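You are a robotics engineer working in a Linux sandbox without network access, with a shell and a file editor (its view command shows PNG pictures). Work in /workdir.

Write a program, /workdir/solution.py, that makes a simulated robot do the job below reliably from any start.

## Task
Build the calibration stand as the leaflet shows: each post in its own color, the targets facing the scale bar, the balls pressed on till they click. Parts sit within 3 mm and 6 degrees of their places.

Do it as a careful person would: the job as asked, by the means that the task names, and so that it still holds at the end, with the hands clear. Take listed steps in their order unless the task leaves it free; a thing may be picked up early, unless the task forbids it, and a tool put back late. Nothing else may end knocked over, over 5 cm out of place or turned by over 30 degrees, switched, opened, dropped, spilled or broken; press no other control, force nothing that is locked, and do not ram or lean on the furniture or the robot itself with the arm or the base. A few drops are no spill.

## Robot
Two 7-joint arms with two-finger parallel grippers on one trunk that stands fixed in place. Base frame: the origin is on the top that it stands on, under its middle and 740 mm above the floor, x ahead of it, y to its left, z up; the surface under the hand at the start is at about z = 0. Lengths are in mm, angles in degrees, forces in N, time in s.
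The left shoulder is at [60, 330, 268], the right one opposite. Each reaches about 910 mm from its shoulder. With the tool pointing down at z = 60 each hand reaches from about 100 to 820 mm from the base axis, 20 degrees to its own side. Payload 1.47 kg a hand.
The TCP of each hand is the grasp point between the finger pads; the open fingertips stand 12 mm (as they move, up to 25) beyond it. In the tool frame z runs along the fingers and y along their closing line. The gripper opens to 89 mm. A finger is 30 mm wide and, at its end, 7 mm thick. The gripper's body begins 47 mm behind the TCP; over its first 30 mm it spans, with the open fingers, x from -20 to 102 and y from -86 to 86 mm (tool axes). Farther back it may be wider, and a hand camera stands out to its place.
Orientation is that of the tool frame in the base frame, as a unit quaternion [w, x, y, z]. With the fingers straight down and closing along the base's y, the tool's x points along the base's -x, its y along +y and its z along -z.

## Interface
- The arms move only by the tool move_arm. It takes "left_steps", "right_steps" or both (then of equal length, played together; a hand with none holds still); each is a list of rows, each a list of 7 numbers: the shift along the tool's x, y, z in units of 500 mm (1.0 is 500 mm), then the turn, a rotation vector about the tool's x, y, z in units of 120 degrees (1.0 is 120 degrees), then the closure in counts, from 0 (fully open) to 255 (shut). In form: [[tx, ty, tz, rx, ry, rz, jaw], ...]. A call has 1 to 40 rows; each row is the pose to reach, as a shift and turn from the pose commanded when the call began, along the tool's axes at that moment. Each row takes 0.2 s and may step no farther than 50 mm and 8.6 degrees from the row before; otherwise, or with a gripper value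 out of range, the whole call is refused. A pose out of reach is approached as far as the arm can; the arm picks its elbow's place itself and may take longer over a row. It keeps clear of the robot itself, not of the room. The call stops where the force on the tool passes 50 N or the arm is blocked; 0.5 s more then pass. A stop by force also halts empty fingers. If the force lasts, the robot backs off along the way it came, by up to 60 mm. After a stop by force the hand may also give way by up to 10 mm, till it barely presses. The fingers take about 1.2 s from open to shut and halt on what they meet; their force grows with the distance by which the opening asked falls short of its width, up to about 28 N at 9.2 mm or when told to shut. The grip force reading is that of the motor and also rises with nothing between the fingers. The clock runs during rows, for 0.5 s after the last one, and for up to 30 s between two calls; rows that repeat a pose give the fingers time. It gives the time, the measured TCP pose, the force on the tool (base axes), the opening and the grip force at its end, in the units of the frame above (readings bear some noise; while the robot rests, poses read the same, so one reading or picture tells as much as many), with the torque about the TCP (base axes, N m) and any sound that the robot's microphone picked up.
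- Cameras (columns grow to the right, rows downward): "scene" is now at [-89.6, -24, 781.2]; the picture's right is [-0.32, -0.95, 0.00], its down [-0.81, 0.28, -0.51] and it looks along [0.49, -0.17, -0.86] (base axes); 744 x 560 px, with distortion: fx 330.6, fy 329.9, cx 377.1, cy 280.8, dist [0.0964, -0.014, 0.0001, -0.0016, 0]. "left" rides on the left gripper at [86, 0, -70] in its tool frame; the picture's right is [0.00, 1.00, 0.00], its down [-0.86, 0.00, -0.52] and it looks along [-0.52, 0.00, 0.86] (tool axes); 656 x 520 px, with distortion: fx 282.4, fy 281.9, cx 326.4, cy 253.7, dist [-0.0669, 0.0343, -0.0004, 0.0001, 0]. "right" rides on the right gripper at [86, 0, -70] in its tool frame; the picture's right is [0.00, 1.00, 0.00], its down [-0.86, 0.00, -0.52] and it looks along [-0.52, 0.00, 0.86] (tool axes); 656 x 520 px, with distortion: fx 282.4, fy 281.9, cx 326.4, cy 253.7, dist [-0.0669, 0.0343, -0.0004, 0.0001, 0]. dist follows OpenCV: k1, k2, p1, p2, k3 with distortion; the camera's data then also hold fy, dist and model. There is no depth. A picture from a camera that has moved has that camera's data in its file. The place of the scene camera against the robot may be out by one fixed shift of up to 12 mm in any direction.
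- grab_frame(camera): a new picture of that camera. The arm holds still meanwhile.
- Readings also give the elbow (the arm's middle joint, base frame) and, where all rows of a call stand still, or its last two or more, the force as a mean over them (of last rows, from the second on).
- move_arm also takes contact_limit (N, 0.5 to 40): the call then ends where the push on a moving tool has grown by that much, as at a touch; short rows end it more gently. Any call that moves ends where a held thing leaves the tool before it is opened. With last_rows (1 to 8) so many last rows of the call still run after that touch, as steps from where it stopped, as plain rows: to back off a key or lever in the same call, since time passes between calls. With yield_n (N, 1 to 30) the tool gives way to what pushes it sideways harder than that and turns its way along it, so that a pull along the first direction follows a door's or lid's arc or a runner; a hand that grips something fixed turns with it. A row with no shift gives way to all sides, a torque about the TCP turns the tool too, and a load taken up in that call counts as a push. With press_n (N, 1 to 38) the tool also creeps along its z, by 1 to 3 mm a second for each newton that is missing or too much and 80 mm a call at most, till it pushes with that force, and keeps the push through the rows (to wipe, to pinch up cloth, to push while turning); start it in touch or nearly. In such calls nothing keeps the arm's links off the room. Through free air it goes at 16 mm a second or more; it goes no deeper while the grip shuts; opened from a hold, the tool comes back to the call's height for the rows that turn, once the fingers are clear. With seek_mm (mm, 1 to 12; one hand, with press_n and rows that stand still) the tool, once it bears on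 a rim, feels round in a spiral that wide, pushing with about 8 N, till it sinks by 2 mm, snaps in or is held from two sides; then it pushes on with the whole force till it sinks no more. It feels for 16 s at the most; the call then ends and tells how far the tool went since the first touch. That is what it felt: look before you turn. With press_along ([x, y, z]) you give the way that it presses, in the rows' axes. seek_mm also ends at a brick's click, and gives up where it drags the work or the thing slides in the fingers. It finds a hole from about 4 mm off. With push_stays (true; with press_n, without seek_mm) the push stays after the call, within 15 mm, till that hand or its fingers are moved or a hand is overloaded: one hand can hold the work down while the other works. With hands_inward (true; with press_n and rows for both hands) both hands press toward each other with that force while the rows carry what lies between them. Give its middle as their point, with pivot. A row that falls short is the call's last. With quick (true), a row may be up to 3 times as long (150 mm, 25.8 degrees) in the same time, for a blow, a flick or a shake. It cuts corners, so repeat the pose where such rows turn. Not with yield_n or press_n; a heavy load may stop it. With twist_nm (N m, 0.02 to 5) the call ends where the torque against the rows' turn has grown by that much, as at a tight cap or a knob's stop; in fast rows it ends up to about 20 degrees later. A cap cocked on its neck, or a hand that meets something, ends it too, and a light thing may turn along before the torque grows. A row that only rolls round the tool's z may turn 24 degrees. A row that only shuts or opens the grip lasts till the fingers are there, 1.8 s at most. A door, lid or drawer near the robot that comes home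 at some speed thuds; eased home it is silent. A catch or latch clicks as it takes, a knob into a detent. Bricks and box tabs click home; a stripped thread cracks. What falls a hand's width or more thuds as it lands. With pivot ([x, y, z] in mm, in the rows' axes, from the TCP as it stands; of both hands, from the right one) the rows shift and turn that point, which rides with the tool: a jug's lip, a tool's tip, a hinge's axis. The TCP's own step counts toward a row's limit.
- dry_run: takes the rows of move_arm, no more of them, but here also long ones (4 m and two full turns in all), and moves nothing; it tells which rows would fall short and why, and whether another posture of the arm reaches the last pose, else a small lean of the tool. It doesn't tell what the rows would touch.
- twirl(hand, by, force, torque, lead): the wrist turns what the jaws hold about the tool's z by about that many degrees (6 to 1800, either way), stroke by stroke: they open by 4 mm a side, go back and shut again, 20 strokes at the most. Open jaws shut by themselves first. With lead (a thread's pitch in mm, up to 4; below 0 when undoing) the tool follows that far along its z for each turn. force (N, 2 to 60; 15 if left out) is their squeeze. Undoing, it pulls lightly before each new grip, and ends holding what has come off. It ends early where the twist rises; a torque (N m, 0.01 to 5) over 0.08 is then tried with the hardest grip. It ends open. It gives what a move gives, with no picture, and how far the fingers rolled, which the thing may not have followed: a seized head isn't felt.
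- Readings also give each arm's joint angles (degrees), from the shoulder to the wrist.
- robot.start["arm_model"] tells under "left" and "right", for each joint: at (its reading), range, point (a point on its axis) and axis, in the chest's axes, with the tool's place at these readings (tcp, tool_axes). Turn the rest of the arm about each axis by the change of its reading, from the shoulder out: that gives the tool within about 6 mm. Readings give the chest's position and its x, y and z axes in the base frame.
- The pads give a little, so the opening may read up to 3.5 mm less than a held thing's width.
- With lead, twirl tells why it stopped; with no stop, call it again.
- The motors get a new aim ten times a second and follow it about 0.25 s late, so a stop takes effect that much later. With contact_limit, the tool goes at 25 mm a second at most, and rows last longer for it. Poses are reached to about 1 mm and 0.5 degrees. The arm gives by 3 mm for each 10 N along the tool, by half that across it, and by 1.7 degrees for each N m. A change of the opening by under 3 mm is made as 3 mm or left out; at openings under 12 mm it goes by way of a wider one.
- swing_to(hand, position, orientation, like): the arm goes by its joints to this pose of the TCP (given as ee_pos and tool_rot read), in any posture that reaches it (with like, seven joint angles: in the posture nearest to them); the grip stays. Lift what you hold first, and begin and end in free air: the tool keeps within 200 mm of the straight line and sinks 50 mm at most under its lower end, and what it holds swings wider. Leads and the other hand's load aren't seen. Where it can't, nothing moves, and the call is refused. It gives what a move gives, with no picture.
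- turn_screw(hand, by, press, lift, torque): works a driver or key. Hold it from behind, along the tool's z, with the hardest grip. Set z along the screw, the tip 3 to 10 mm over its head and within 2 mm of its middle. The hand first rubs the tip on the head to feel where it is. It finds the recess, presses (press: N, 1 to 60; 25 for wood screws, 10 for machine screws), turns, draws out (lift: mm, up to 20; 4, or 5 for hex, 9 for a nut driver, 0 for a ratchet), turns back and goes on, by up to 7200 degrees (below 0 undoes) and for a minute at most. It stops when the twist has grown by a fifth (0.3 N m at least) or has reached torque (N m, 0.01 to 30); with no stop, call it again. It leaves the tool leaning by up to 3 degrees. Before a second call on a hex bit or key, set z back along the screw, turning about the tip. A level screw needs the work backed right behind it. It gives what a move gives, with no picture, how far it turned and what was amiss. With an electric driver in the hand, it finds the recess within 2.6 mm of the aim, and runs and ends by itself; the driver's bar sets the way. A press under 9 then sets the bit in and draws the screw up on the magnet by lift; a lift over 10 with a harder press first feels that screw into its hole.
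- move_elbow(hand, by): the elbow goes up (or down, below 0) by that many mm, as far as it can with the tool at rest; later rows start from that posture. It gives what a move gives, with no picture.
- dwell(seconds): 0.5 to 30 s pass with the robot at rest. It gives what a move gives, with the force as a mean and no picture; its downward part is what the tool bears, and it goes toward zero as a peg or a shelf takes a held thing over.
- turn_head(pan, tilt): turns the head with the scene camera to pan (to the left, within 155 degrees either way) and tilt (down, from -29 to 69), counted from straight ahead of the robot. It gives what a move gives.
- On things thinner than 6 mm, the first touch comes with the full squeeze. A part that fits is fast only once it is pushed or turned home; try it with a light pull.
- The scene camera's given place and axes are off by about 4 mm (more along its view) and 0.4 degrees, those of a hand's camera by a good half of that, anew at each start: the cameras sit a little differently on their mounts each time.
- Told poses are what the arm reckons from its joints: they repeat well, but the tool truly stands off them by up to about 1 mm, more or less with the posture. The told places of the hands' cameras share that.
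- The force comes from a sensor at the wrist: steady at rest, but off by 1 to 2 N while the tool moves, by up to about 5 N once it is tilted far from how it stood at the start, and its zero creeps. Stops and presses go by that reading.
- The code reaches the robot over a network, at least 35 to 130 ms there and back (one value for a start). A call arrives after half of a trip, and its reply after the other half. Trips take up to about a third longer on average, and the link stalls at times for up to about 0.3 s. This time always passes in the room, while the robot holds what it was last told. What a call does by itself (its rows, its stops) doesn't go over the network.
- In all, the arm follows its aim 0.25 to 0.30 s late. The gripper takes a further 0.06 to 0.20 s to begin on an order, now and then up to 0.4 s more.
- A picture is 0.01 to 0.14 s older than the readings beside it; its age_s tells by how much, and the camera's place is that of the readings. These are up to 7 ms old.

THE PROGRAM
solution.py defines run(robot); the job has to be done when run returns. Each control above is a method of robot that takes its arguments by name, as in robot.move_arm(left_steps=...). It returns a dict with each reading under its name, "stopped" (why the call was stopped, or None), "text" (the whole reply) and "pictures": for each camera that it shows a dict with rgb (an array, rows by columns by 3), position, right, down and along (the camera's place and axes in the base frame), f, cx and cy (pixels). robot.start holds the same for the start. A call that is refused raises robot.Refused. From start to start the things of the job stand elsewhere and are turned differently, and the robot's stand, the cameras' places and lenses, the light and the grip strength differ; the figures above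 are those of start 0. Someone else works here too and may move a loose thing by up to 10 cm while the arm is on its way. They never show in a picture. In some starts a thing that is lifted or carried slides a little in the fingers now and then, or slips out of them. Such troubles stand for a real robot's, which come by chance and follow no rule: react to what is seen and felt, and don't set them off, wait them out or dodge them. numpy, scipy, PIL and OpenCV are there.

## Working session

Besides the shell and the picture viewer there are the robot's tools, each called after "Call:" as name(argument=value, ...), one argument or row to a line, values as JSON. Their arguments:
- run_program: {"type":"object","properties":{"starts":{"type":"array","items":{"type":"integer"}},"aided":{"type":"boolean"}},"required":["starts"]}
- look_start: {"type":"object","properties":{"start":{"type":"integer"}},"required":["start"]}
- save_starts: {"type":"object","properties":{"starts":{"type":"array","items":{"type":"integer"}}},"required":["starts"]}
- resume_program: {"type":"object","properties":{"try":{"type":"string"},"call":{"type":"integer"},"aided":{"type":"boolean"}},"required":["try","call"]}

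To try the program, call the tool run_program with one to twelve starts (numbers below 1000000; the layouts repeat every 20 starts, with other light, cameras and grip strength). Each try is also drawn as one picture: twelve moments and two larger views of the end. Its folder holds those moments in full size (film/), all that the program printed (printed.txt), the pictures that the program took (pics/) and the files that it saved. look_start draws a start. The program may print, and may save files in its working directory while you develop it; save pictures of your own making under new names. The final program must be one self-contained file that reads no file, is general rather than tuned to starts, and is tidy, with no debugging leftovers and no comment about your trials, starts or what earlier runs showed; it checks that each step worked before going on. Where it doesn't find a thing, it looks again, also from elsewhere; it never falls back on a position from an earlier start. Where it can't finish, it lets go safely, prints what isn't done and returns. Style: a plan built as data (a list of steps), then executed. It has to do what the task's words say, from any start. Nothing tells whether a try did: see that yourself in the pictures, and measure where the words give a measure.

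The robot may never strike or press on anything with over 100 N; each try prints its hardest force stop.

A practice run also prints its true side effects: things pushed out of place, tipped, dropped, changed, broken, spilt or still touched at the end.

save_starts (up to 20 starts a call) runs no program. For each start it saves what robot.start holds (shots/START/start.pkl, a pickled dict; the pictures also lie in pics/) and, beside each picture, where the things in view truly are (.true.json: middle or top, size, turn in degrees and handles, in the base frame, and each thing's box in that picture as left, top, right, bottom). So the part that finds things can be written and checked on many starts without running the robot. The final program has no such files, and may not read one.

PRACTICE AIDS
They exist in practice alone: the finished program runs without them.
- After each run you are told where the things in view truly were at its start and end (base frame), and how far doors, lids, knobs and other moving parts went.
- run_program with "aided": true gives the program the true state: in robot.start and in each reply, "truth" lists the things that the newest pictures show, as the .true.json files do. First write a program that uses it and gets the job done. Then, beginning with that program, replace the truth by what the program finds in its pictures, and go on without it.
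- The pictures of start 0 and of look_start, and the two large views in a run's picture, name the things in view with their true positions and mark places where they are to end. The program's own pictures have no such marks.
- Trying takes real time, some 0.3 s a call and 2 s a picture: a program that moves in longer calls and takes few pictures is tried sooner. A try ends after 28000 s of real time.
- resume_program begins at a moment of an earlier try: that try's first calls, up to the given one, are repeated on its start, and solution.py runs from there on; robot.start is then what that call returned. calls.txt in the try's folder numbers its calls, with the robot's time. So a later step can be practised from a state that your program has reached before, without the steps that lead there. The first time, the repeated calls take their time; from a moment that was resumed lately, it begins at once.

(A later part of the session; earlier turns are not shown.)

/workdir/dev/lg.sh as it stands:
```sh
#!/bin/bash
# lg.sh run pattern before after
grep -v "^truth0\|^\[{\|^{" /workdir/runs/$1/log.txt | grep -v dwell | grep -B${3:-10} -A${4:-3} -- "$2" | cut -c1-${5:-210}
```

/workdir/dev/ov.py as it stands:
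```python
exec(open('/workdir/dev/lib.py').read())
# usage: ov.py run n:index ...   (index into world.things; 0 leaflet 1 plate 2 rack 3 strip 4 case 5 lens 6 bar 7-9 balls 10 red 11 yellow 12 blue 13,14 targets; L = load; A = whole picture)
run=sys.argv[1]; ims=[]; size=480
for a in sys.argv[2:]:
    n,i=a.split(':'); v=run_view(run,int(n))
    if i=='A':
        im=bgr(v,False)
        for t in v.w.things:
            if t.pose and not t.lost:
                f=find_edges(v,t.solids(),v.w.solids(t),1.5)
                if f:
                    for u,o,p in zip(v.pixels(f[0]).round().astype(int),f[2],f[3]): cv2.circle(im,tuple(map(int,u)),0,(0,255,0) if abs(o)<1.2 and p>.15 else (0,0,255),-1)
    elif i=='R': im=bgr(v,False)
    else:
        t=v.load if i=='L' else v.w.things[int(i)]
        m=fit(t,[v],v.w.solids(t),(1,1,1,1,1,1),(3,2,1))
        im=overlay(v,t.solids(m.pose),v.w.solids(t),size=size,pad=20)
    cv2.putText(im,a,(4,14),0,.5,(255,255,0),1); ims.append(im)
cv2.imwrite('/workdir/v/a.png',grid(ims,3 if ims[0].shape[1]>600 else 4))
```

```bash
cd /workdir && export OMP_NUM_THREADS=1 OPENBLAS_NUM_THREADS=1 && python3 dev/sum.py 019; grep -H -B1 -A4 "^sunk" runs/019_*/log.txt | cut -c6-200 | grep -v "picture\|sight plate" | head -50
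```

```text
55 init ['case LOST'] ins [16.1, -0.7, -0.0, 0.1, -0.4, 0.0, 1.1, 1.2, 1.6] low [] thud 0 refused 0 real 941 cpu 187 sim 599.0 calls 324 MB 227 
62 init [] ins [-0.7, -0.4, -0.0, 0.4, 30.4, 1.3, 1.2, 1.2] low [] thud 0 refused 0 real 925 cpu 190 sim 589.3 calls 330 MB 228 
75 init [] ins [0.2, -0.5, -0.7, 0.0, 28.6, 19.5, 0.8, 0.9, 1.5] low [] thud 0 refused 0 real 1015 cpu 199 sim 631.1 calls 347 MB 227 
76 init [] ins [0.1, 10.4, -0.9, 2.1, -0.1, 1.5, 1.4, 1.6] low [] thud 0 refused 0 real 1022 cpu 195 sim 650.4 calls 355 MB 228 
78 init [] ins [0.0, -0.7, 0.9, 0.9, 0.8, 1.2, 1.3, 1.1] low ['ball #302 0.05'] thud 0 refused 0 real 1093 cpu 223 sim 757.9 calls 399 MB 228 
79 init [] ins [15.8, -0.6, -0.3, -0.3, 0.1, 0.8, 0.8, 0.8, 1.0] low [] thud 0 refused 0 real 1020 cpu 205 sim 623.1 calls 327 MB 233 
019_start75/log.txt-sight blue post #230 [ 301.9 -140.3   92.5] z[0.1  0.05 0.99] yaw15.0 seen 102 share 0.75   moved [-3.4 -1.9  1.6] [-3.   5.3  0. ]
019_start75/log.txt:sunk blue post #230 8 [ 305.8 -138.2   77.7] z[0.04 0.03 1.  ] yaw15.0 seen 115 share 0.83 
019_start75/log.txt- [231] t436 move_ l {'contact_limit': 6} [309.6, -136.6, 150.4] F [-0.4, -0.5, 1.2] op 13.5   
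019_start75/log.txt-sight blue post #232 [ 310.3 -135.2   46.7] z[-0.  0.  1.] yaw15.1 seen 104 share 0.92   moved [ 0.4  0.3 -1.2] [-0.1 -0.1 -0. ]

019_start76/log.txt-sight blue post #230 [360.5 -90.2  87.4] z[0.   0.04 1.  ] yaw150.1 seen 94 share 0.77   moved [-0.1 -2.8 -2. ] [-2.7  0.2 -0. ]
019_start76/log.txt:sunk blue post #230 16 [360.8 -87.3  73.8] z[0.   0.02 1.  ] yaw150.0 seen 109 share 0.61 
019_start76/log.txt- [231] t445 move_ l {'contact_limit': 6} [360.6, -84.9, 144.7] F [0.3, -0.4, 0.8] op 13.6  STOP:  row 6 : the force on the tool changed by as much as was asked  
019_start76/log.txt-sight blue post #232 [360.2 -87.   54.1] z[0.01 0.01 1.  ] yaw149.9 seen 90 share 0.76   moved [ 0.2 -0.4  0.8] [-0.6  0.7  0. ]
019_start76/log.txt:sunk blue post #232 14 [360.7 -80.   40.9] z[ 0.01 -0.05  1.  ] yaw149.9 seen 94 share 0.87 
019_start76/log.txt- [233] t450 move_ l {'contact_limit': 6} [360.0, -84.0, 123.0] F [0.9, -0.5, 0.7] op 13.6  STOP:  row 17 : the force on the tool changed by as much as was asked  
019_start76/log.txt-again [0.03 0.01 1.2 ] [ 0.9 -0.5  0.7] 
019_start76/log.txt- [234] t451 move_ l  [360.0, -84.0, 122.9] F [0.3, -0.3, 0.1] op 29.6   
019_start76/log.txt- [235] t453 move_ l  [360.1, -84.4, 187.9] F [0.5, -0.3, 0.1] op 29.6   

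019_start78/log.txt-sight yellow post #218 [ 366.9 -149.5   48.2] z[-0.02 -0.01  1.  ] yaw29.8 seen 184 share 0.92   moved [0.1 0.  0.4] [ 0.3 -1.1 -0. ]
019_start78/log.txt:sunk yellow post #218 2 [ 368.6 -148.9   47.8] z[-0.03 -0.01  1.  ] yaw29.8 seen 185 share 0.90 
019_start78/log.txt- [219] t442 move_ l {'contact_limit': 6} [385.6, -143.7, 113.5] F [0.1, 1.4, 4.4] op 13.7   
019_start78/log.txt-insert [ 0.63 -0.1   0.94] [0.1 1.4 4.4] 
019_start78/log.txt- [220] t444 move_ l  [385.5, -143.7, 113.5] F [0.2, 0.2, 0.4] op 29.5   
019_start78/log.txt- [221] t446 move_ l  [384.8, -143.8, 175.9] F [0.4, 0.1, 0.3] op 29.5   
```

```bash
cd /workdir && dev/lg.sh 019_start78 "TROUBLE" 6 1 200 | head -70
```

```text
 [153] t321 swing l  [333.2, -39.5, 186.8] F [0.0, 0.2, -0.2] op 49.9 off4  
 [154] t322 swing l  [316.3, -102.8, 142.7] F [0.1, 0.5, 0.1] op 49.9 off6  
 [156] picture left 
sight plate #156 [ 324.7 -149.8    0. ] z[-0. -0.  1.] yaw-0.0 seen 354 share 0.86   moved [ 0.1  0.  -0.1] [ 0.   0.  -0.2]
sight target #156 [ 317.5 -102.    81.9] z[-0.02 -0.    1.  ] yaw-0.2 seen 436 share 0.93   moved [ 0.3 -0.  -0.1] [-0.  -0.9 -0.2]
 [157] t325 move_ l {'contact_limit': 6} [316.9, -102.4, 111.9] F [0.4, -0.2, -0.1] op 25.7  STOP:  row 5 : the held thing left the tool  
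TROUBLE the target slipped out of the fingers 
 [158] t327 move_ l  [317.0, -102.4, 112.0] F [0.3, 0.0, 0.1] op 35.3   
--
 [180] picture right 
sight yellow post #180 [380.8  45.6   9.1] z[-0. -0.  1.] yaw97.9 seen 112 share 0.98   moved [0.4 0.1 0. ] [0.1 0.  0. ]
 [181] t370 move_ r  [380.4, 45.2, 193.1] F [0.4, 0.1, -0.7] op 13.9   
 [182] t371 swing r  [387.6, -25.7, 205.1] F [0.3, 0.0, -0.1] op 13.9 off3  
 [183] t373 swing r  [382.0, -91.5, 211.0] F [0.5, 0.0, -0.7] op 13.9 off0  
 [184] t374 swing r  [365.2, -147.3, 209.9] F [0.4, 0.1, 0.2] op 0.0 off1 STOP: stopped : the held thing left the tool  
TROUBLE the yellow post slipped out of the fingers 
 [185] t376 move_ r  [365.2, -147.4, 209.9] F [0.3, 0.4, 0.3] op 10.1   
--
sight yellow post #222 [ 367.5 -149.9   17.3] z[-0.02 -0.    1.  ] yaw29.8 seen 166 share 0.98   moved [ 1.3  0.2 -0.5] [ 0.3 -0.9  0. ]
carry blue post in its socket left [380.1 165.1  97.6] z[-0. -0. -1.] yaw-0.0 [ 359.5 -235.6  106.7] z[ 0.  0. -1.] yaw-110.3 0.4 
 [223] t449 swing l  [385.3, -143.2, 246.5] F [0.3, 0.1, -0.1] op 29.5 off0  
 [224] t451 swing l  [379.7, 165.4, 162.2] F [0.3, -0.1, -0.1] op 29.5 off1  
 [226] picture left 
sight blue post #226 [376.  163.9   8.6] z[0. 0. 1.] yaw110.1 seen 111 share 0.85   moved [-4.  -0.9 -0. ] [-0.   0.  -0.1]
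TROUBLE the blue post is not where it was 
 [227] t454 move_ l  [380.3, 165.0, 162.2] F [0.4, -0.1, -0.1] op 39.6   
--
sight blue post #261 [ 359.4 -237.4   18.8] z[-0.01  0.02  1.  ] yaw-74.9 seen 72 share 0.92   moved [-1.  -1.9  1.2] [-0.9 -0.4  0. ]
carry red post in its socket left [379.5 104.9  68.5] z[-0.01  0.   -1.  ] yaw-105.0 [360.1 -64.7  76.6] z[ 0.  0. -1.] yaw-135.1 0.3 
 [262] t514 swing l  [361.3, -234.6, 239.9] F [0.0, -0.1, 0.4] op 29.5 off2  
 [263] t516 swing l  [379.4, 105.7, 132.9] F [-0.1, 0.2, 0.3] op 29.5 off1  
 [265] picture left 
sight red post #265 [380.3 109.6   9.5] z[ 0.01 -0.    1.  ] yaw0.0 seen 78 share 0.82   moved [1.3 4.5 0. ] [-0. -0. -0.]
TROUBLE the red post is not where it was 
 [266] t520 move_ l  [379.4, 105.3, 132.9] F [-0.1, 0.2, 0.3] op 39.6   
--
 [296] t576 swing l  [384.3, 520.2, 238.4] F [-0.1, 0.1, 0.0] op 29.5 off3  
 [297] t578 swing l  [98.4, 700.0, 399.9] F [0.2, 0.1, 0.0] op 29.5 off3  
 [299] t583 swing r  [464.7, -213.2, 284.5] F [0.4, -0.1, 0.2] op 54.0 off2  
 [300] t584 swing r  [464.2, -213.3, 104.8] F [0.7, 0.2, 0.2] op 54.0 off2  
 [302] picture right 
sight ball #302 [ 461.4 -212.7   28.9] z[0. 0. 1.] yaw112.1 seen 74 share 0.05   moved [-3.3  0.3  0. ] [-0.  0.  0.]
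TROUBLE the ball is not where it was 
 [303] t587 move_ r  [464.3, -213.4, 105.1] F [0.5, 0.3, 0.0] op 64.1   
```

```bash
cd /workdir && dev/lg.sh 019_start62 "^insert.*30\.[34]" 9 9 200; echo; dev/lg.sh 019_start75 "^insert.*28\.[56]" 3 9 200
```

```text
 [229] t426 swing l  [309.7, -15.9, 149.3] F [0.2, -0.2, -0.1] op 13.7 off2  
 [231] picture left 
sight plate #231 [ 274.8 -100.6   -0.3] z[-0.  0.  1.] yaw0.0 seen 464 share 0.83   moved [ 0.  -0.   0.2] [-0.  0.  0.]
sight red post #231 [305.7 -13.2  90.8] z[ 0.06 -0.03  1.  ] yaw-89.8 seen 62 share 0.98   moved [-1.5  1.2  0.6] [ 1.9  3.7 -0. ]
 [232] t430 move_ l {'contact_limit': 6} [309.9, -16.0, 107.0] F [0.4, -0.2, 2.0] op 13.7   
 [233] picture left 
sight plate #233 [ 274.9 -100.3   -0.1] z[-0.  0.  1.] yaw0.1 seen 491 share 0.80   moved [0.1 0.3 0.2] [-0.  0.  0.]
sight red post #233 [309.3 -15.   48.2] z[ 0.01 -0.01  1.  ] yaw-90.1 seen 52 share 0.94   moved [ 0.1 -0.   0.1] [0.5 0.5 0. ]
 [234] t432 move_ l {'contact_limit': 6} [309.8, -15.8, 107.0] F [-0.1, 0.1, 1.8] op 13.7  STOP:  row 3 : the force on the tool changed by as much as was asked  
insert [-0.23 -0.16 30.45] [-0.1  0.1  1.8] 
 [235] t438 move_ l {'press_n': 10, 'seek_mm': 4} [308.4, -14.0, 85.0] F [0.2, 0.3, 0.8] op 13.7  STOP:  row 5 : it sank and bears again, or is held from two sides the left tool went since the first t
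seek [-1.63  1.64  8.45] [0.2 0.3 0.8] 
 [236] t440 move_ l  [308.4, -14.0, 85.0] F [0.0, -0.2, 0.6] op 29.6   
 [237] t442 move_ l  [308.1, -14.0, 150.1] F [0.0, -0.3, 0.4] op 29.6   
 [238] picture left 
sight plate #238 [ 274.6 -100.3   -0.1] z[-0.  0.  1.] yaw-0.1 seen 451 share 0.87   moved [-0.3 -0.  -0. ] [-0.   0.  -0.1]
sight red post #238 [310.4 -14.6  17.7] z[-0.01 -0.01  1.  ] yaw-90.1 seen 50 share 0.90   moved [ 0.3  0.2 -0. ] [ 0.6 -0.4  0. ]
carry ball pressed on the red post right [402.9 -77.6  39.8] z[-0.  0. -1.] yaw45.0 [309.6 -15.1 127.8] z[ 0. -0. -1.] yaw-158.0 0.5 
 [239] t446 move_ r  [99.8, -699.7, 399.4] F [-0.2, 0.2, 0.6] op 53.4   

sight plate #232 [274.9 -50.5  -0.1] z[-0.  0.  1.] yaw0.0 seen 472 share 0.89   moved [ 0.4  0.1 -0. ] [-0.  0. -0.]
sight blue post #232 [ 310.3 -135.2   46.7] z[-0.  0.  1.] yaw15.1 seen 104 share 0.92   moved [ 0.4  0.3 -1.2] [-0.1 -0.1 -0. ]
 [233] t438 move_ l {'contact_limit': 6} [309.8, -137.0, 150.3] F [-0.4, -0.3, 1.2] op 13.5  STOP:  row 5 : the force on the tool changed by as much as was asked  
insert [ 0.32 -0.1  28.61] [-0.4 -0.3  1.2] 
 [234] t446 move_ l {'press_n': 10, 'seek_mm': 4} [310.8, -138.9, 127.8] F [-0.5, 0.2, 0.9] op 13.5  STOP:  row 5 : it sank and bears again, or is held from two sides the left tool went since the firs
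seek [ 1.32 -2.    6.11] [-0.5  0.2  0.9] 
 [235] t448 move_ l  [310.8, -138.9, 127.8] F [-0.2, -0.3, 0.3] op 29.7   
 [236] t450 move_ l  [311.0, -138.8, 192.9] F [0.1, -0.3, 0.2] op 29.7   
 [237] picture left 
sight plate #237 [274.8 -50.8  -0.1] z[-0.  0.  1.] yaw0.1 seen 400 share 0.87   moved [-0.1 -0.3 -0. ] [-0.  0.  0.]
sight blue post #237 [ 310.5 -136.8   17.9] z[-0.01  0.02  1.  ] yaw15.1 seen 69 share 0.81   moved [ 0.2 -0.3 -0. ] [-1.2 -0.4 -0. ]
carry red post in its socket left [330.1 204.7  67.7] z[-0.  0. -1.] yaw-165.0 [309.7  34.3  76.8] z[-0. -0. -1.] yaw-149.9 1.3 
 [238] t453 swing l  [310.8, -138.9, 228.1] F [-0.3, -0.1, 0.3] op 29.7 off1  
```

Call:
run_program(
  starts=[80,81,82,83,84,85,86,87,88,89,90,91],
)

```text
start 80: the program ran to its end; ended at 599 s after 327 calls; force stops 0; side effects: none; picture: runs/020_start80/film.png
truly, at the start (base frame, mm): blue post middle [380.0, 165.0, 64.0], turned -90.0 degrees; red post middle [380.0, 105.0, 49.0], turned -90.0 degrees; yellow post middle [380.0, 45.0, 79.0], turned -90.0 degrees; checkered target middle [310.0, 145.0, 43.0], turned -90.0 degrees; checkered target middle [310.0, 65.0, 43.0], turned -90.0 degrees; scale bar middle [329.0, -564.0, 6.0], turned 11.0 degrees; white ball middle [468.0, -217.0, 24.0], turned 122.0 degrees; white ball middle [231.0, -416.0, 24.0], turned -72.0 degrees; white ball middle [200.0, -216.0, 24.0], turned 55.0 degrees; calibration plate middle [325.0, -150.0, 20.0], turned -90.0 degrees; leaflet middle [639.0, -266.0, 133.0], turned -83.0 degrees
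truly, at the end (base frame, mm): blue post middle [360.0, -235.0, 73.0], turned 123.0 degrees; red post middle [360.0, -65.0, 58.0], turned 166.0 degrees; yellow post middle [365.0, -150.0, 88.0], turned 160.0 degrees; checkered target middle [317.0, -102.0, 52.0], turned -91.0 degrees; checkered target middle [317.0, -198.0, 52.0], turned -90.0 degrees; scale bar middle [277.0, -150.0, 24.0], turned 90.0 degrees; white ball middle [360.0, -65.0, 112.0], turned 171.0 degrees; white ball middle [365.0, -150.0, 172.0], turned 43.0 degrees; white ball middle [360.0, -235.0, 142.0], turned 103.0 degrees
The stand is built and checked.

start 81: the program ran to its end; ended at 653 s after 364 calls; force stops 0; side effects: none; picture: runs/020_start81/film.png
truly, at the start (base frame, mm): blue post middle [380.0, 265.0, 64.0], turned -90.0 degrees; red post middle [380.0, 205.0, 49.0], turned -90.0 degrees; yellow post middle [380.0, 145.0, 79.0], turned -90.0 degrees; checkered target middle [310.0, 245.0, 43.0], turned -90.0 degrees; checkered target middle [310.0, 165.0, 43.0], turned -90.0 degrees; scale bar middle [172.0, -332.0, 6.0], turned 89.0 degrees; white ball middle [464.0, -218.0, 24.0], turned 63.0 degrees; white ball middle [209.0, -9.0, 24.0], turned -58.0 degrees; white ball middle [429.0, -349.0, 24.0], turned -64.0 degrees; calibration plate middle [325.0, -50.0, 20.0], turned -90.0 degrees; leaflet middle [652.0, -46.0, 133.0], turned -87.0 degrees
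truly, at the end (base frame, mm): blue post middle [360.0, -135.0, 73.0], turned 46.0 degrees; red post middle [360.0, 35.0, 58.0], turned 124.0 degrees; yellow post middle [365.0, -50.0, 88.0], turned -104.0 degrees; checkered target middle [317.0, -2.0, 52.0], turned -90.0 degrees; checkered target middle [317.0, -98.0, 52.0], turned -90.0 degrees; scale bar middle [277.0, -50.0, 24.0], turned -90.0 degrees; white ball middle [360.0, -135.0, 142.0], turned -114.0 degrees; white ball middle [360.0, 35.0, 112.0], turned -142.0 degrees
Going back over it: the target doesn't seem to sit right.
The stand is built and checked.

start 82: the program ran to its end; ended at 992 s after 561 calls; force stops 0; side effects: none; picture: runs/020_start82/film.png
truly, at the start (base frame, mm): blue post middle [330.0, 215.0, 64.0], turned -90.0 degrees; red post middle [330.0, 155.0, 49.0], turned -90.0 degrees; yellow post middle [330.0, 95.0, 79.0], turned -90.0 degrees; checkered target middle [260.0, 195.0, 43.0], turned -90.0 degrees; checkered target middle [260.0, 115.0, 43.0], turned -90.0 degrees; scale bar middle [415.0, -171.0, 6.0], turned 94.0 degrees; white ball middle [403.0, -77.0, 24.0], turned -45.0 degrees; white ball middle [311.0, -420.0, 33.0], turned -93.0 degrees; white ball middle [239.0, -438.0, 24.0], turned -92.0 degrees; leaflet middle [621.0, -152.0, 133.0], turned -79.0 degrees; calibration plate middle [275.0, -100.0, 20.0], turned -90.0 degrees
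truly, at the end (base frame, mm): blue post middle [310.0, -185.0, 73.0], turned 178.0 degrees; red post middle [310.0, -15.0, 58.0], turned 150.0 degrees; yellow post middle [315.0, -100.0, 88.0], turned -100.0 degrees; checkered target middle [267.0, -52.0, 52.0], turned -90.0 degrees; checkered target middle [267.0, -148.0, 52.0], turned -90.0 degrees; scale bar middle [227.0, -100.0, 24.0], turned 90.0 degrees; white ball middle [310.0, -15.0, 112.0], turned -123.0 degrees; white ball middle [310.0, -185.0, 142.0], turned -93.0 degrees; white ball middle [315.0, -100.0, 172.0], turned -54.0 degrees
Going back over it: the scale bar slipped out of the fingers.
Going back over it: the blue post slipped out of the fingers.
Going back over it: the fingers met something above the blue post.
Going back over it: the fingers met something above the blue post.
Going back over it: the blue post slipped out of the fingers.
Going back over it: the fingers missed the blue post.
Going back over it: the blue post slipped out of the fingers.
Going back over it: the blue post doesn't seem to sit right.
The stand is built and checked.

start 83: the program ran to its end; ended at 643 s after 348 calls; force stops 0; side effects: none; picture: runs/020_start83/film.png
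truly, at the start (base frame, mm): blue post middle [380.0, 165.0, 64.0], turned -90.0 degrees; red post middle [380.0, 105.0, 49.0], turned -90.0 degrees; yellow post middle [380.0, 45.0, 79.0], turned -90.0 degrees; checkered target middle [310.0, 145.0, 43.0], turned -90.0 degrees; checkered target middle [310.0, 65.0, 43.0], turned -90.0 degrees; scale bar middle [172.0, -520.0, 6.0], turned 14.0 degrees; white ball middle [241.0, -389.0, 24.0], turned 16.0 degrees; white ball middle [167.0, -386.0, 24.0], turned 106.0 degrees; white ball middle [394.0, -459.0, 33.0], turned 88.0 degrees; leaflet middle [591.0, -199.0, 133.0], turned -85.0 degrees; calibration plate middle [325.0, -150.0, 20.0], turned -90.0 degrees
truly, at the end (base frame, mm): blue post middle [360.0, -235.0, 73.0], turned -1.0 degrees; red post middle [360.0, -65.0, 58.0], turned -92.0 degrees; yellow post middle [365.0, -150.0, 88.0], turned -3.0 degrees; checkered target middle [317.0, -102.0, 52.0], turned -90.0 degrees; checkered target middle [317.0, -198.0, 52.0], turned -90.0 degrees; scale bar middle [277.0, -150.0, 24.0], turned 90.0 degrees; white ball middle [360.0, -65.0, 112.0], turned -138.0 degrees; white ball middle [365.0, -150.0, 172.0], turned -166.0 degrees; white ball middle [360.0, -235.0, 142.0], turned 144.0 degrees
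The stand is built and checked.

start 84: the program ran to its end; ended at 668 s after 350 calls; force stops 0; side effects: none; picture: runs/020_start84/film.png
truly, at the start (base frame, mm): blue post middle [380.0, 415.0, 64.0], turned -90.0 degrees; red post middle [380.0, 355.0, 49.0], turned -90.0 degrees; yellow post middle [380.0, 295.0, 79.0], turned -90.0 degrees; checkered target middle [310.0, 395.0, 43.0], turned -90.0 degrees; checkered target middle [310.0, 315.0, 43.0], turned -90.0 degrees; scale bar middle [183.0, -52.0, 6.0], turned 3.0 degrees; white ball middle [251.0, -77.0, 17.0], turned -70.0 degrees; white ball middle [359.0, -262.0, 24.0], turned -174.0 degrees; white ball middle [249.0, -116.0, 24.0], turned -57.0 degrees; leaflet middle [554.0, -22.0, 133.0], turned -100.0 degrees; calibration plate middle [325.0, 100.0, 20.0], turned -90.0 degrees
truly, at the end (base frame, mm): blue post middle [360.0, 15.0, 73.0], turned 177.0 degrees; red post middle [360.0, 185.0, 58.0], turned 73.0 degrees; yellow post middle [365.0, 100.0, 88.0], turned -44.0 degrees; checkered target middle [317.0, 148.0, 52.0], turned -91.0 degrees; checkered target middle [317.0, 52.0, 52.0], turned -90.0 degrees; scale bar middle [277.0, 100.0, 24.0], turned 90.0 degrees; white ball middle [365.0, 100.0, 172.0], turned -95.0 degrees; white ball middle [360.0, 15.0, 142.0], turned -51.0 degrees; white ball middle [360.0, 185.0, 112.0], turned -7.0 degrees
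Going back over it: the ball is not where it was.
The stand is built and checked.

start 85: the program ran to its end; ended at 587 s after 310 calls; force stops 0; side effects: none; picture: runs/020_start85/film.png
truly, at the start (base frame, mm): blue post middle [380.0, 265.0, 64.0], turned -90.0 degrees; red post middle [380.0, 205.0, 49.0], turned -90.0 degrees; yellow post middle [380.0, 145.0, 79.0], turned -90.0 degrees; checkered target middle [310.0, 245.0, 43.0], turned -90.0 degrees; checkered target middle [310.0, 165.0, 43.0], turned -90.0 degrees; scale bar middle [110.0, -151.0, 6.0], turned -163.0 degrees; white ball middle [244.0, -272.0, 24.0], turned -113.0 degrees; white ball middle [470.0, -28.0, 24.0], turned 125.0 degrees; white ball middle [316.0, -224.0, 24.0], turned -170.0 degrees; calibration plate middle [325.0, -50.0, 20.0], turned -90.0 degrees; leaflet middle [655.0, 42.0, 133.0], turned -78.0 degrees
truly, at the end (base frame, mm): blue post middle [360.0, -135.0, 73.0], turned -39.0 degrees; red post middle [360.0, 35.0, 58.0], turned -164.0 degrees; yellow post middle [365.0, -50.0, 88.0], turned 120.0 degrees; checkered target middle [317.0, -2.0, 52.0], turned -90.0 degrees; checkered target middle [317.0, -98.0, 52.0], turned -90.0 degrees; scale bar middle [277.0, -50.0, 24.0], turned -90.0 degrees; white ball middle [365.0, -50.0, 172.0], turned 164.0 degrees; white ball middle [360.0, 35.0, 112.0], turned 43.0 degrees; white ball middle [360.0, -135.0, 142.0], turned -126.0 degrees
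The stand is built and checked.

start 86: the program ran to its end; ended at 881 s after 470 calls; force stops 0; side effects: none; picture: runs/020_start86/film.png
truly, at the start (base frame, mm): blue post middle [380.0, 315.0, 64.0], turned -90.0 degrees; red post middle [380.0, 255.0, 49.0], turned -90.0 degrees; yellow post middle [380.0, 195.0, 79.0], turned -90.0 degrees; checkered target middle [310.0, 295.0, 43.0], turned -90.0 degrees; checkered target middle [310.0, 215.0, 43.0], turned -90.0 degrees; scale bar middle [418.0, -392.0, 6.0], turned -94.0 degrees; white ball middle [451.0, -155.0, 24.0], turned 115.0 degrees; white ball middle [470.0, 24.0, 24.0], turned -82.0 degrees; white ball middle [283.0, -218.0, 24.0], turned 161.0 degrees; calibration plate middle [325.0, 0.0, 20.0], turned -90.0 degrees; leaflet middle [637.0, -17.0, 133.0], turned -83.0 degrees
truly, at the end (base frame, mm): blue post middle [360.0, -85.0, 73.0], turned 180.0 degrees; red post middle [360.0, 85.0, 58.0], turned -78.0 degrees; yellow post middle [365.0, 0.0, 88.0], turned -123.0 degrees; checkered target middle [317.0, 48.0, 52.0], turned -91.0 degrees; checkered target middle [317.0, -48.0, 52.0], turned -90.0 degrees; scale bar middle [277.0, 0.0, 24.0], turned -90.0 degrees; white ball middle [365.0, 0.0, 172.0], turned 66.0 degrees; white ball middle [360.0, 85.0, 112.0], turned 95.0 degrees; white ball middle [360.0, -85.0, 142.0], turned -159.0 degrees
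Going back over it: the scale bar slipped out of the fingers.
Going back over it: the scale bar slipped out of the fingers.
Going back over it: the ball is not where it was.
Going back over it: the ball won't go in.
The stand is built and checked.

start 87: the program ran to its end; ended at 736 s after 395 calls; force stops 0; side effects: none; picture: runs/020_start87/film.png
truly, at the start (base frame, mm): blue post middle [380.0, 415.0, 64.0], turned -90.0 degrees; red post middle [380.0, 355.0, 49.0], turned -90.0 degrees; yellow post middle [380.0, 295.0, 79.0], turned -90.0 degrees; checkered target middle [310.0, 395.0, 43.0], turned -90.0 degrees; checkered target middle [310.0, 315.0, 43.0], turned -90.0 degrees; scale bar middle [252.0, -196.0, 6.0], turned 42.0 degrees; white ball middle [477.0, -91.0, 24.0], turned -162.0 degrees; white ball middle [475.0, -247.0, 24.0], turned 76.0 degrees; white ball middle [347.0, -315.0, 24.0], turned 134.0 degrees; leaflet middle [648.0, 150.0, 133.0], turned -85.0 degrees; calibration plate middle [325.0, 100.0, 20.0], turned -90.0 degrees
truly, at the end (base frame, mm): blue post middle [360.0, 15.0, 73.0], turned 141.0 degrees; red post middle [360.0, 185.0, 58.0], turned -60.0 degrees; yellow post middle [365.0, 100.0, 88.0], turned -57.0 degrees; checkered target middle [317.0, 148.0, 52.0], turned -90.0 degrees; checkered target middle [317.0, 52.0, 52.0], turned -90.0 degrees; scale bar middle [277.0, 100.0, 24.0], turned 90.0 degrees; white ball middle [360.0, 185.0, 112.0], turned 173.0 degrees; white ball middle [360.0, 15.0, 142.0], turned 60.0 degrees; white ball middle [365.0, 100.0, 172.0], turned -172.0 degrees
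Going back over it: the ball won't go in.
The stand is built and checked.

start 88: the program ran to its end; ended at 589 s after 324 calls; force stops 0; side effects: none; picture: runs/020_start88/film.png
truly, at the start (base frame, mm): blue post middle [380.0, 365.0, 64.0], turned -90.0 degrees; red post middle [380.0, 305.0, 49.0], turned -90.0 degrees; yellow post middle [380.0, 245.0, 79.0], turned -90.0 degrees; checkered target middle [310.0, 345.0, 43.0], turned -90.0 degrees; checkered target middle [310.0, 265.0, 43.0], turned -90.0 degrees; scale bar middle [119.0, -170.0, 6.0], turned -90.0 degrees; white ball middle [216.0, -305.0, 24.0], turned -75.0 degrees; white ball middle [268.0, -148.0, 24.0], turned 150.0 degrees; white ball middle [495.0, 22.0, 24.0], turned -179.0 degrees; calibration plate middle [325.0, 50.0, 20.0], turned -90.0 degrees; leaflet middle [672.0, 74.0, 133.0], turned -97.0 degrees; camera lens middle [690.0, 630.0, 40.0], turned -90.0 degrees
truly, at the end (base frame, mm): blue post middle [360.0, -35.0, 73.0], turned 75.0 degrees; red post middle [360.0, 135.0, 58.0], turned -149.0 degrees; yellow post middle [365.0, 50.0, 88.0], turned 165.0 degrees; checkered target middle [317.0, 98.0, 52.0], turned -90.0 degrees; checkered target middle [317.0, 2.0, 52.0], turned -91.0 degrees; scale bar middle [277.0, 50.0, 24.0], turned 90.0 degrees; white ball middle [365.0, 50.0, 172.0], turned -52.0 degrees; white ball middle [360.0, -35.0, 142.0], turned 121.0 degrees; white ball middle [360.0, 135.0, 112.0], turned 177.0 degrees
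The stand is built and checked.

start 89: the program ran to its end; ended at 605 s after 319 calls; force stops 0; side effects: none; picture: runs/020_start89/film.png
truly, at the start (base frame, mm): blue post middle [280.0, 365.0, 64.0], turned -90.0 degrees; red post middle [280.0, 305.0, 49.0], turned -90.0 degrees; yellow post middle [280.0, 245.0, 79.0], turned -90.0 degrees; checkered target middle [210.0, 345.0, 43.0], turned -90.0 degrees; checkered target middle [210.0, 265.0, 43.0], turned -90.0 degrees; scale bar middle [94.0, -158.0, 6.0], turned -80.0 degrees; white ball middle [411.0, -301.0, 24.0], turned 178.0 degrees; white ball middle [186.0, -109.0, 24.0], turned -58.0 degrees; white ball middle [358.0, -58.0, 24.0], turned -168.0 degrees; leaflet middle [564.0, -21.0, 133.0], turned -92.0 degrees; calibration plate middle [225.0, 50.0, 20.0], turned -90.0 degrees; camera lens middle [590.0, 630.0, 40.0], turned -90.0 degrees
truly, at the end (base frame, mm): blue post middle [260.0, -35.0, 73.0], turned -97.0 degrees; red post middle [260.0, 135.0, 58.0], turned -121.0 degrees; yellow post middle [265.0, 50.0, 88.0], turned -150.0 degrees; checkered target middle [217.0, 2.0, 52.0], turned -90.0 degrees; checkered target middle [217.0, 98.0, 52.0], turned -90.0 degrees; scale bar middle [177.0, 50.0, 24.0], turned 90.0 degrees; white ball middle [265.0, 50.0, 172.0], turned 139.0 degrees; white ball middle [260.0, -35.0, 142.0], turned -80.0 degrees; white ball middle [260.0, 135.0, 112.0], turned -47.0 degrees
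The stand is built and checked.

start 90: the program ran to its end; ended at 557 s after 305 calls; force stops 0; side effects: none; picture: runs/020_start90/film.png
truly, at the start (base frame, mm): blue post middle [330.0, 315.0, 64.0], turned -90.0 degrees; red post middle [330.0, 255.0, 49.0], turned -90.0 degrees; yellow post middle [330.0, 195.0, 79.0], turned -90.0 degrees; checkered target middle [260.0, 295.0, 43.0], turned -90.0 degrees; checkered target middle [260.0, 215.0, 43.0], turned -90.0 degrees; scale bar middle [113.0, -221.0, 6.0], turned -158.0 degrees; white ball middle [442.0, 40.0, 24.0], turned 176.0 degrees; white ball middle [414.0, -171.0, 24.0], turned -1.0 degrees; white ball middle [243.0, -186.0, 24.0], turned 74.0 degrees; leaflet middle [586.0, -53.0, 133.0], turned -90.0 degrees; calibration plate middle [275.0, 0.0, 20.0], turned -90.0 degrees; camera lens middle [640.0, 580.0, 40.0], turned -90.0 degrees
truly, at the end (base frame, mm): blue post middle [310.0, -85.0, 73.0], turned -90.0 degrees; red post middle [310.0, 85.0, 58.0], turned -102.0 degrees; yellow post middle [315.0, 0.0, 88.0], turned -34.0 degrees; checkered target middle [267.0, 48.0, 52.0], turned -90.0 degrees; checkered target middle [267.0, -48.0, 52.0], turned -90.0 degrees; scale bar middle [227.0, 0.0, 24.0], turned 90.0 degrees; white ball middle [310.0, 85.0, 112.0], turned 112.0 degrees; white ball middle [315.0, 0.0, 172.0], turned 131.0 degrees; white ball middle [310.0, -85.0, 142.0], turned 36.0 degrees
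The stand is built and checked.

start 91: the program ran to its end; ended at 668 s after 366 calls; force stops 0; side effects: none; picture: runs/020_start91/film.png
truly, at the start (base frame, mm): blue post middle [330.0, 315.0, 64.0], turned -90.0 degrees; red post middle [330.0, 255.0, 49.0], turned -90.0 degrees; yellow post middle [330.0, 195.0, 79.0], turned -90.0 degrees; checkered target middle [260.0, 295.0, 43.0], turned -90.0 degrees; checkered target middle [260.0, 215.0, 43.0], turned -90.0 degrees; scale bar middle [125.0, -201.0, 6.0], turned -22.0 degrees; white ball middle [324.0, -335.0, 33.0], turned -19.0 degrees; white ball middle [244.0, -328.0, 24.0], turned -150.0 degrees; white ball middle [393.0, -92.0, 24.0], turned -162.0 degrees; leaflet middle [558.0, 53.0, 133.0], turned -83.0 degrees; calibration plate middle [275.0, 0.0, 20.0], turned -90.0 degrees
truly, at the end (base frame, mm): blue post middle [310.0, -85.0, 73.0], turned -132.0 degrees; red post middle [310.0, 85.0, 58.0], turned -123.0 degrees; yellow post middle [315.0, 0.0, 88.0], turned -148.0 degrees; checkered target middle [267.0, 48.0, 52.0], turned -90.0 degrees; checkered target middle [267.0, -48.0, 52.0], turned -90.0 degrees; scale bar middle [227.0, 0.0, 24.0], turned 90.0 degrees; white ball middle [310.0, -85.0, 142.0], turned 13.0 degrees; white ball middle [315.0, 0.0, 172.0], turned 56.0 degrees; white ball middle [310.0, 85.0, 112.0], turned 5.0 degrees
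Going back over it: the scale bar slipped out of the fingers.
The stand is built and checked.
```

```bash
cd /workdir && export OMP_NUM_THREADS=1 OPENBLAS_NUM_THREADS=1 && python3 dev/ov.py 020_start81 $(ls runs/020_start81/view*.pkl | tail -3 | sed 's/.*view0*\([0-9]*\).pkl/\1:R/'); dev/lg.sh 020_start87 "won't go in" 34 0 200 | grep -v "picture\|sight plate"
```

```text
seek [ 0.34 -0.33  9.88] [-0.2 -0.7  8. ] 
 [311] t556 move_ r  [363.2, 101.3, 233.2] F [-0.1, -0.3, -0.3] op 36.4   
sight ball #312 [363.2 100.8 221.6] z[ 0. -0.  1.] yaw-15.1 seen 87 share 0.97   moved [ 0. -0. -0.] [-0.   0.1  0. ]
sight yellow post #312 [365.4 101.3  19.3] z[-0.01  0.02  1.  ] yaw29.7 seen 72 share 0.97   moved [-0.3  1.  -0. ] [-0.5 -0.2 -0. ]
 [313] t559 move_ r {'contact_limit': 6} [364.2, 104.8, 206.9] F [-0.3, -0.5, -0.5] op 36.4   
sight ball #314 [364.2 104.4 195.3] z[-0. -0.  1.] yaw-15.1 seen 78 share 0.99   moved [-0.   0.1  0.1] [-0.  -0.1 -0. ]
sight yellow post #314 [365.  101.7  19.3] z[-0.01  0.04  1.  ] yaw29.7 seen 79 share 0.94   moved [-0.5  1.7 -0.1] [-1.  -0.1 -0. ]
 [315] t562 move_ r {'contact_limit': 6} [362.7, 108.6, 198.6] F [-0.3, -0.3, 0.2] op 36.4  STOP:  row 9 : the force on the tool changed by as much as was asked  
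insert [-0.4   0.62  9.74] [-0.3 -0.3  0.2] 
 [316] t563 move_ r {'contact_limit': 6} [362.9, 108.3, 198.6] F [0.1, -0.4, 0.4] op 36.4  STOP:  row 4 : the force on the tool changed by as much as was asked  
again [-0.2   0.32  9.74] [ 0.1 -0.4  0.4] 
 [317] t580 move_ r {'press_n': 10, 'seek_mm': 4} [362.9, 108.2, 198.6] F [-0.1, 0.0, 8.0] op 36.4  the right tool went since the first touch: [-0.2, -0.6, 0.0] 
seek [-0.2   0.22  9.74] [-0.1  0.   8. ] 
 [318] t582 move_ r  [361.8, 106.3, 233.1] F [0.3, -0.5, -0.4] op 36.4   
sight ball #319 [361.8 105.8 221.5] z[-0.    0.01  1.  ] yaw-15.2 seen 83 share 0.98   moved [ 0.  -0.1 -0. ] [-0.3 -0.1  0. ]
sight yellow post #319 [365.2 102.1  19.3] z[-0.02  0.04  1.  ] yaw29.7 seen 70 share 0.99   moved [ 0.2  0.3 -0. ] [-0.1 -0.2  0. ]
 [320] t584 move_ r {'contact_limit': 6} [363.2, 109.0, 207.0] F [0.1, -0.4, -0.5] op 36.4   
sight ball #321 [363.1 108.5 195.4] z[ 0. -0.  1.] yaw-15.2 seen 77 share 0.99   moved [0. 0. 0.] [ 0.1  0.  -0. ]
sight yellow post #321 [364.9 101.9  19.3] z[-0.01  0.04  1.  ] yaw29.7 seen 83 share 0.93   moved [ 0.2  0.  -0. ] [ 0.   0.2 -0. ]
 [322] t587 move_ r {'contact_limit': 6} [362.6, 108.5, 198.6] F [0.0, -0.1, 0.5] op 36.4  STOP:  row 8 : the force on the tool changed by as much as was asked  
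insert [-0.29  0.12  9.64] [ 0.  -0.1  0.5] 
 [323] t588 move_ r {'contact_limit': 6} [362.9, 108.5, 198.7] F [-0.2, -0.1, 0.2] op 36.4  STOP:  row 4 : the force on the tool changed by as much as was asked  
again [0.01 0.12 9.74] [-0.2 -0.1  0.2] 
 [324] t605 move_ r {'press_n': 10, 'seek_mm': 4} [363.4, 108.4, 198.7] F [0.1, -0.3, 8.0] op 36.4  the right tool went since the first touch: [-0.4, -0.6, -0.1] 
seek [0.51 0.02 9.74] [ 0.1 -0.3  8. ] 
 [325] t607 move_ r  [362.1, 107.1, 233.2] F [-0.3, -0.1, -0.8] op 36.4   
TROUBLE the ball won't go in 
```

View /workdir/v/a.png

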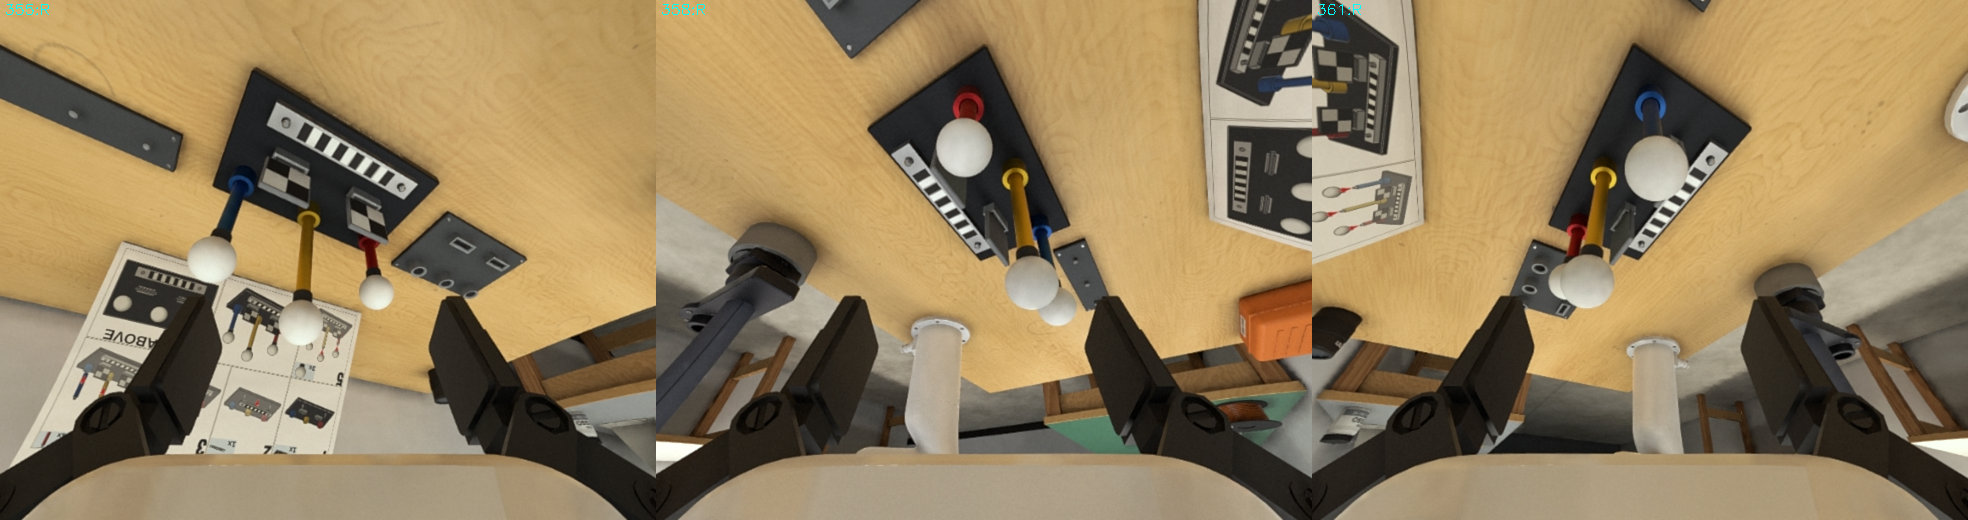

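```bash
cd /workdir && export OMP_NUM_THREADS=1 OPENBLAS_NUM_THREADS=1 && dev/lg.sh 020_start87 "\[311\]" 17 0 200 | grep -v "picture"; dev/lg.sh 020_start87 "^sight yellow post" 0 0 200 | grep -v '^--' | sed -n '4,5p;12,20p'; echo; dev/lg.sh 020_start86 "won't go in" 52 0 200 | grep  "^sight [^p]\|^insert\|^seek\|^carry"
```

```text
 [302] t528 swing r  [409.0, 9.7, 226.2] F [0.1, -0.6, -0.5] op 36.4 off15  
 [303] t529 swing r  [365.2, 101.1, 248.6] F [0.2, -0.4, -0.2] op 36.4 off0  
sight plate #305 [325.   99.9   0.2] z[ 0. -0.  1.] yaw-0.2 seen 355 share 0.96   moved [-0.2 -0.8  0. ] [-0. -0. -0.]
sight ball #305 [365.6 100.2 237. ] z[-0. -0.  1.] yaw-15.2 seen 89 share 0.98   moved [-0.  -0.1 -0.1] [ 0.2 -0.1 -0. ]
sight yellow post #305 [365.5  99.7  19.1] z[-0.01  0.01  1.  ] yaw29.7 seen 72 share 0.96   moved [-0.7  1.   0. ] [-0.5 -0.5  0. ]
 [306] t533 move_ r {'contact_limit': 6} [364.5, 101.9, 207.1] F [0.1, -0.4, -0.7] op 36.4   
sight plate #307 [325.1 100.2   0.2] z[ 0. -0.  1.] yaw-0.3 seen 361 share 0.96   moved [0.1 0.2 0.1] [-0. -0. -0.]
sight ball #307 [364.5 101.4 195.5] z[-0.  0.  1.] yaw-15.2 seen 78 share 1.00   moved [-0.1  0.2  0.2] [-0.  -0.3 -0. ]
sight yellow post #307 [365.4 100.5  19.2] z[-0.01  0.01  1.  ] yaw29.6 seen 86 share 0.91   moved [-0.3  1.1  0. ] [-0.5 -0.1 -0. ]
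 [308] t536 move_ r {'contact_limit': 6} [364.2, 103.0, 198.8] F [0.0, -0.2, 0.2] op 36.4  STOP:  row 9 : the force on the tool changed by as much as was asked  
insert [-0.06 -0.03  9.98] [ 0.  -0.2  0.2] 
 [309] t537 move_ r {'contact_limit': 6} [364.4, 102.6, 198.8] F [0.1, -0.2, 0.1] op 36.4  STOP:  row 4 : the force on the tool changed by as much as was asked  
again [ 0.14 -0.43  9.98] [ 0.1 -0.2  0.1] 
 [310] t554 move_ r {'press_n': 10, 'seek_mm': 4} [364.6, 102.7, 198.7] F [-0.2, -0.7, 8.0] op 36.4  the right tool went since the first touch: [-0.3, -1.1, 0.0] 
seek [ 0.34 -0.33  9.88] [-0.2 -0.7  8. ] 
 [311] t556 move_ r  [363.2, 101.3, 233.2] F [-0.1, -0.3, -0.3] op 36.4   
sight yellow post #180 [365.1 100.4  48.4] z[ 0.   -0.01  1.  ] yaw29.9 seen 120 share 0.98   moved [ 0.3 -0.5  0.5] [ 0.1  0.1 -0. ]
sight yellow post #184 [365.3  99.   19. ] z[ 0. -0.  1.] yaw29.9 seen 94 share 0.97   moved [ 0.5 -0.7  1.2] [ 0.1  0.1 -0. ]
sight yellow post #362 [364.6 102.   19.2] z[-0.02  0.03  1.  ] yaw29.7 seen 62 share 0.90   moved [-0.5 -1.   0. ] [ 0.6 -0.1  0. ]
sight yellow post #364 [364.4 101.9  19.1] z[-0.01  0.01  1.  ] yaw29.8 seen 84 share 0.96   moved [ 0.4 -1.4  0. ] [1.  0.4 0. ]
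sight yellow post #369 [365.2 101.7  19.1] z[-0.01 -0.    1.  ] yaw29.7 seen 80 share 0.90   moved [ 0.7 -1.1  0. ] [1.  0.1 0. ]
sight yellow post #371 [365.  101.9  19.1] z[-0.01 -0.01  1.  ] yaw29.7 seen 94 share 0.91   moved [-0.   0.1  0. ] [0.1 0.2 0. ]

sight ball #379 [365.3  -0.4 236.7] z[-0.03 -0.    1.  ] yaw15.0 seen 105 share 0.98   moved [ 0.   0.1 -0. ] [ 0.2 -1.3 -0. ]
sight yellow post #379 [364.6  -0.8  18.7] z[0.02 0.01 1.  ] yaw120.0 seen 114 share 1.00   moved [ 1.8  0.5 -0.1] [-0.2  1.  -0. ]
sight ball #381 [366.8  -0.1 195.4] z[ 0. -0.  1.] yaw14.9 seen 105 share 0.96   moved [-0. -0. -0.] [ 0.   0.1 -0. ]
sight yellow post #381 [364.7  -0.4  18.7] z[0.02 0.   1.  ] yaw120.0 seen 139 share 0.99   moved [ 0.6  0.2 -0.1] [ 0.1  0.3 -0. ]
insert [-0.18 -0.44  9.24] [-0.2  0.5  0.6] 
seek [ 0.12 -2.64  9.24] [-0.4  0.6  8.5] 
sight ball #386 [367.1  -0.9 223.5] z[ 0. -0.  1.] yaw14.9 seen 105 share 0.96   moved [ 0.1 -0.   0. ] [ 0.1 -0.   0. ]
sight yellow post #386 [364.6  -0.1  18.9] z[0.02 0.   1.  ] yaw120.0 seen 120 share 0.98   moved [ 0.  -0.2 -0. ] [-0.  -0.2  0. ]
sight ball #388 [367.    0.3 195.3] z[-0.    0.01  1.  ] yaw14.8 seen 103 share 0.96   moved [-0.1  0.1 -0. ] [-0.1 -0.2 -0. ]
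sight yellow post #388 [365.1  -0.1  18.7] z[0.02 0.   1.  ] yaw120.0 seen 139 share 0.98   moved [ 0.4  0.3 -0.1] [-0.   0.2 -0. ]
insert [ 0.63 -0.82  9.28] [-0.3  0.5  1. ] 
seek [ 0.03 -0.62  8.98] [-0.6  0.2  6.8] 
sight ball #393 [366.3   0.2 224.2] z[ 0.01 -0.    1.  ] yaw15.0 seen 105 share 0.99   moved [ 0.1 -0.1  0. ] [0.1 0.2 0. ]
sight yellow post #393 [364.9  -0.7  18.9] z[0.01 0.   1.  ] yaw120.1 seen 123 share 1.00   moved [-0.6 -0.3  0. ] [ 0.  -0.5  0. ]
sight ball #395 [366.8   0.2 195.4] z[-0.  0.  1.] yaw14.9 seen 105 share 0.96   moved [-0.  0. -0.] [-0.1  0.  -0. ]
sight yellow post #395 [365.3  -0.4  18.7] z[0.02 0.   1.  ] yaw120.0 seen 138 share 0.99   moved [ 0.7  0.1 -0.1] [-0.   0.3 -0. ]
insert [ 0.44 -0.37  9.28] [-0.5  0.4  1.2] 
seek [ 0.54 -0.47  9.18] [-0.7  0.4  8.8] 
```

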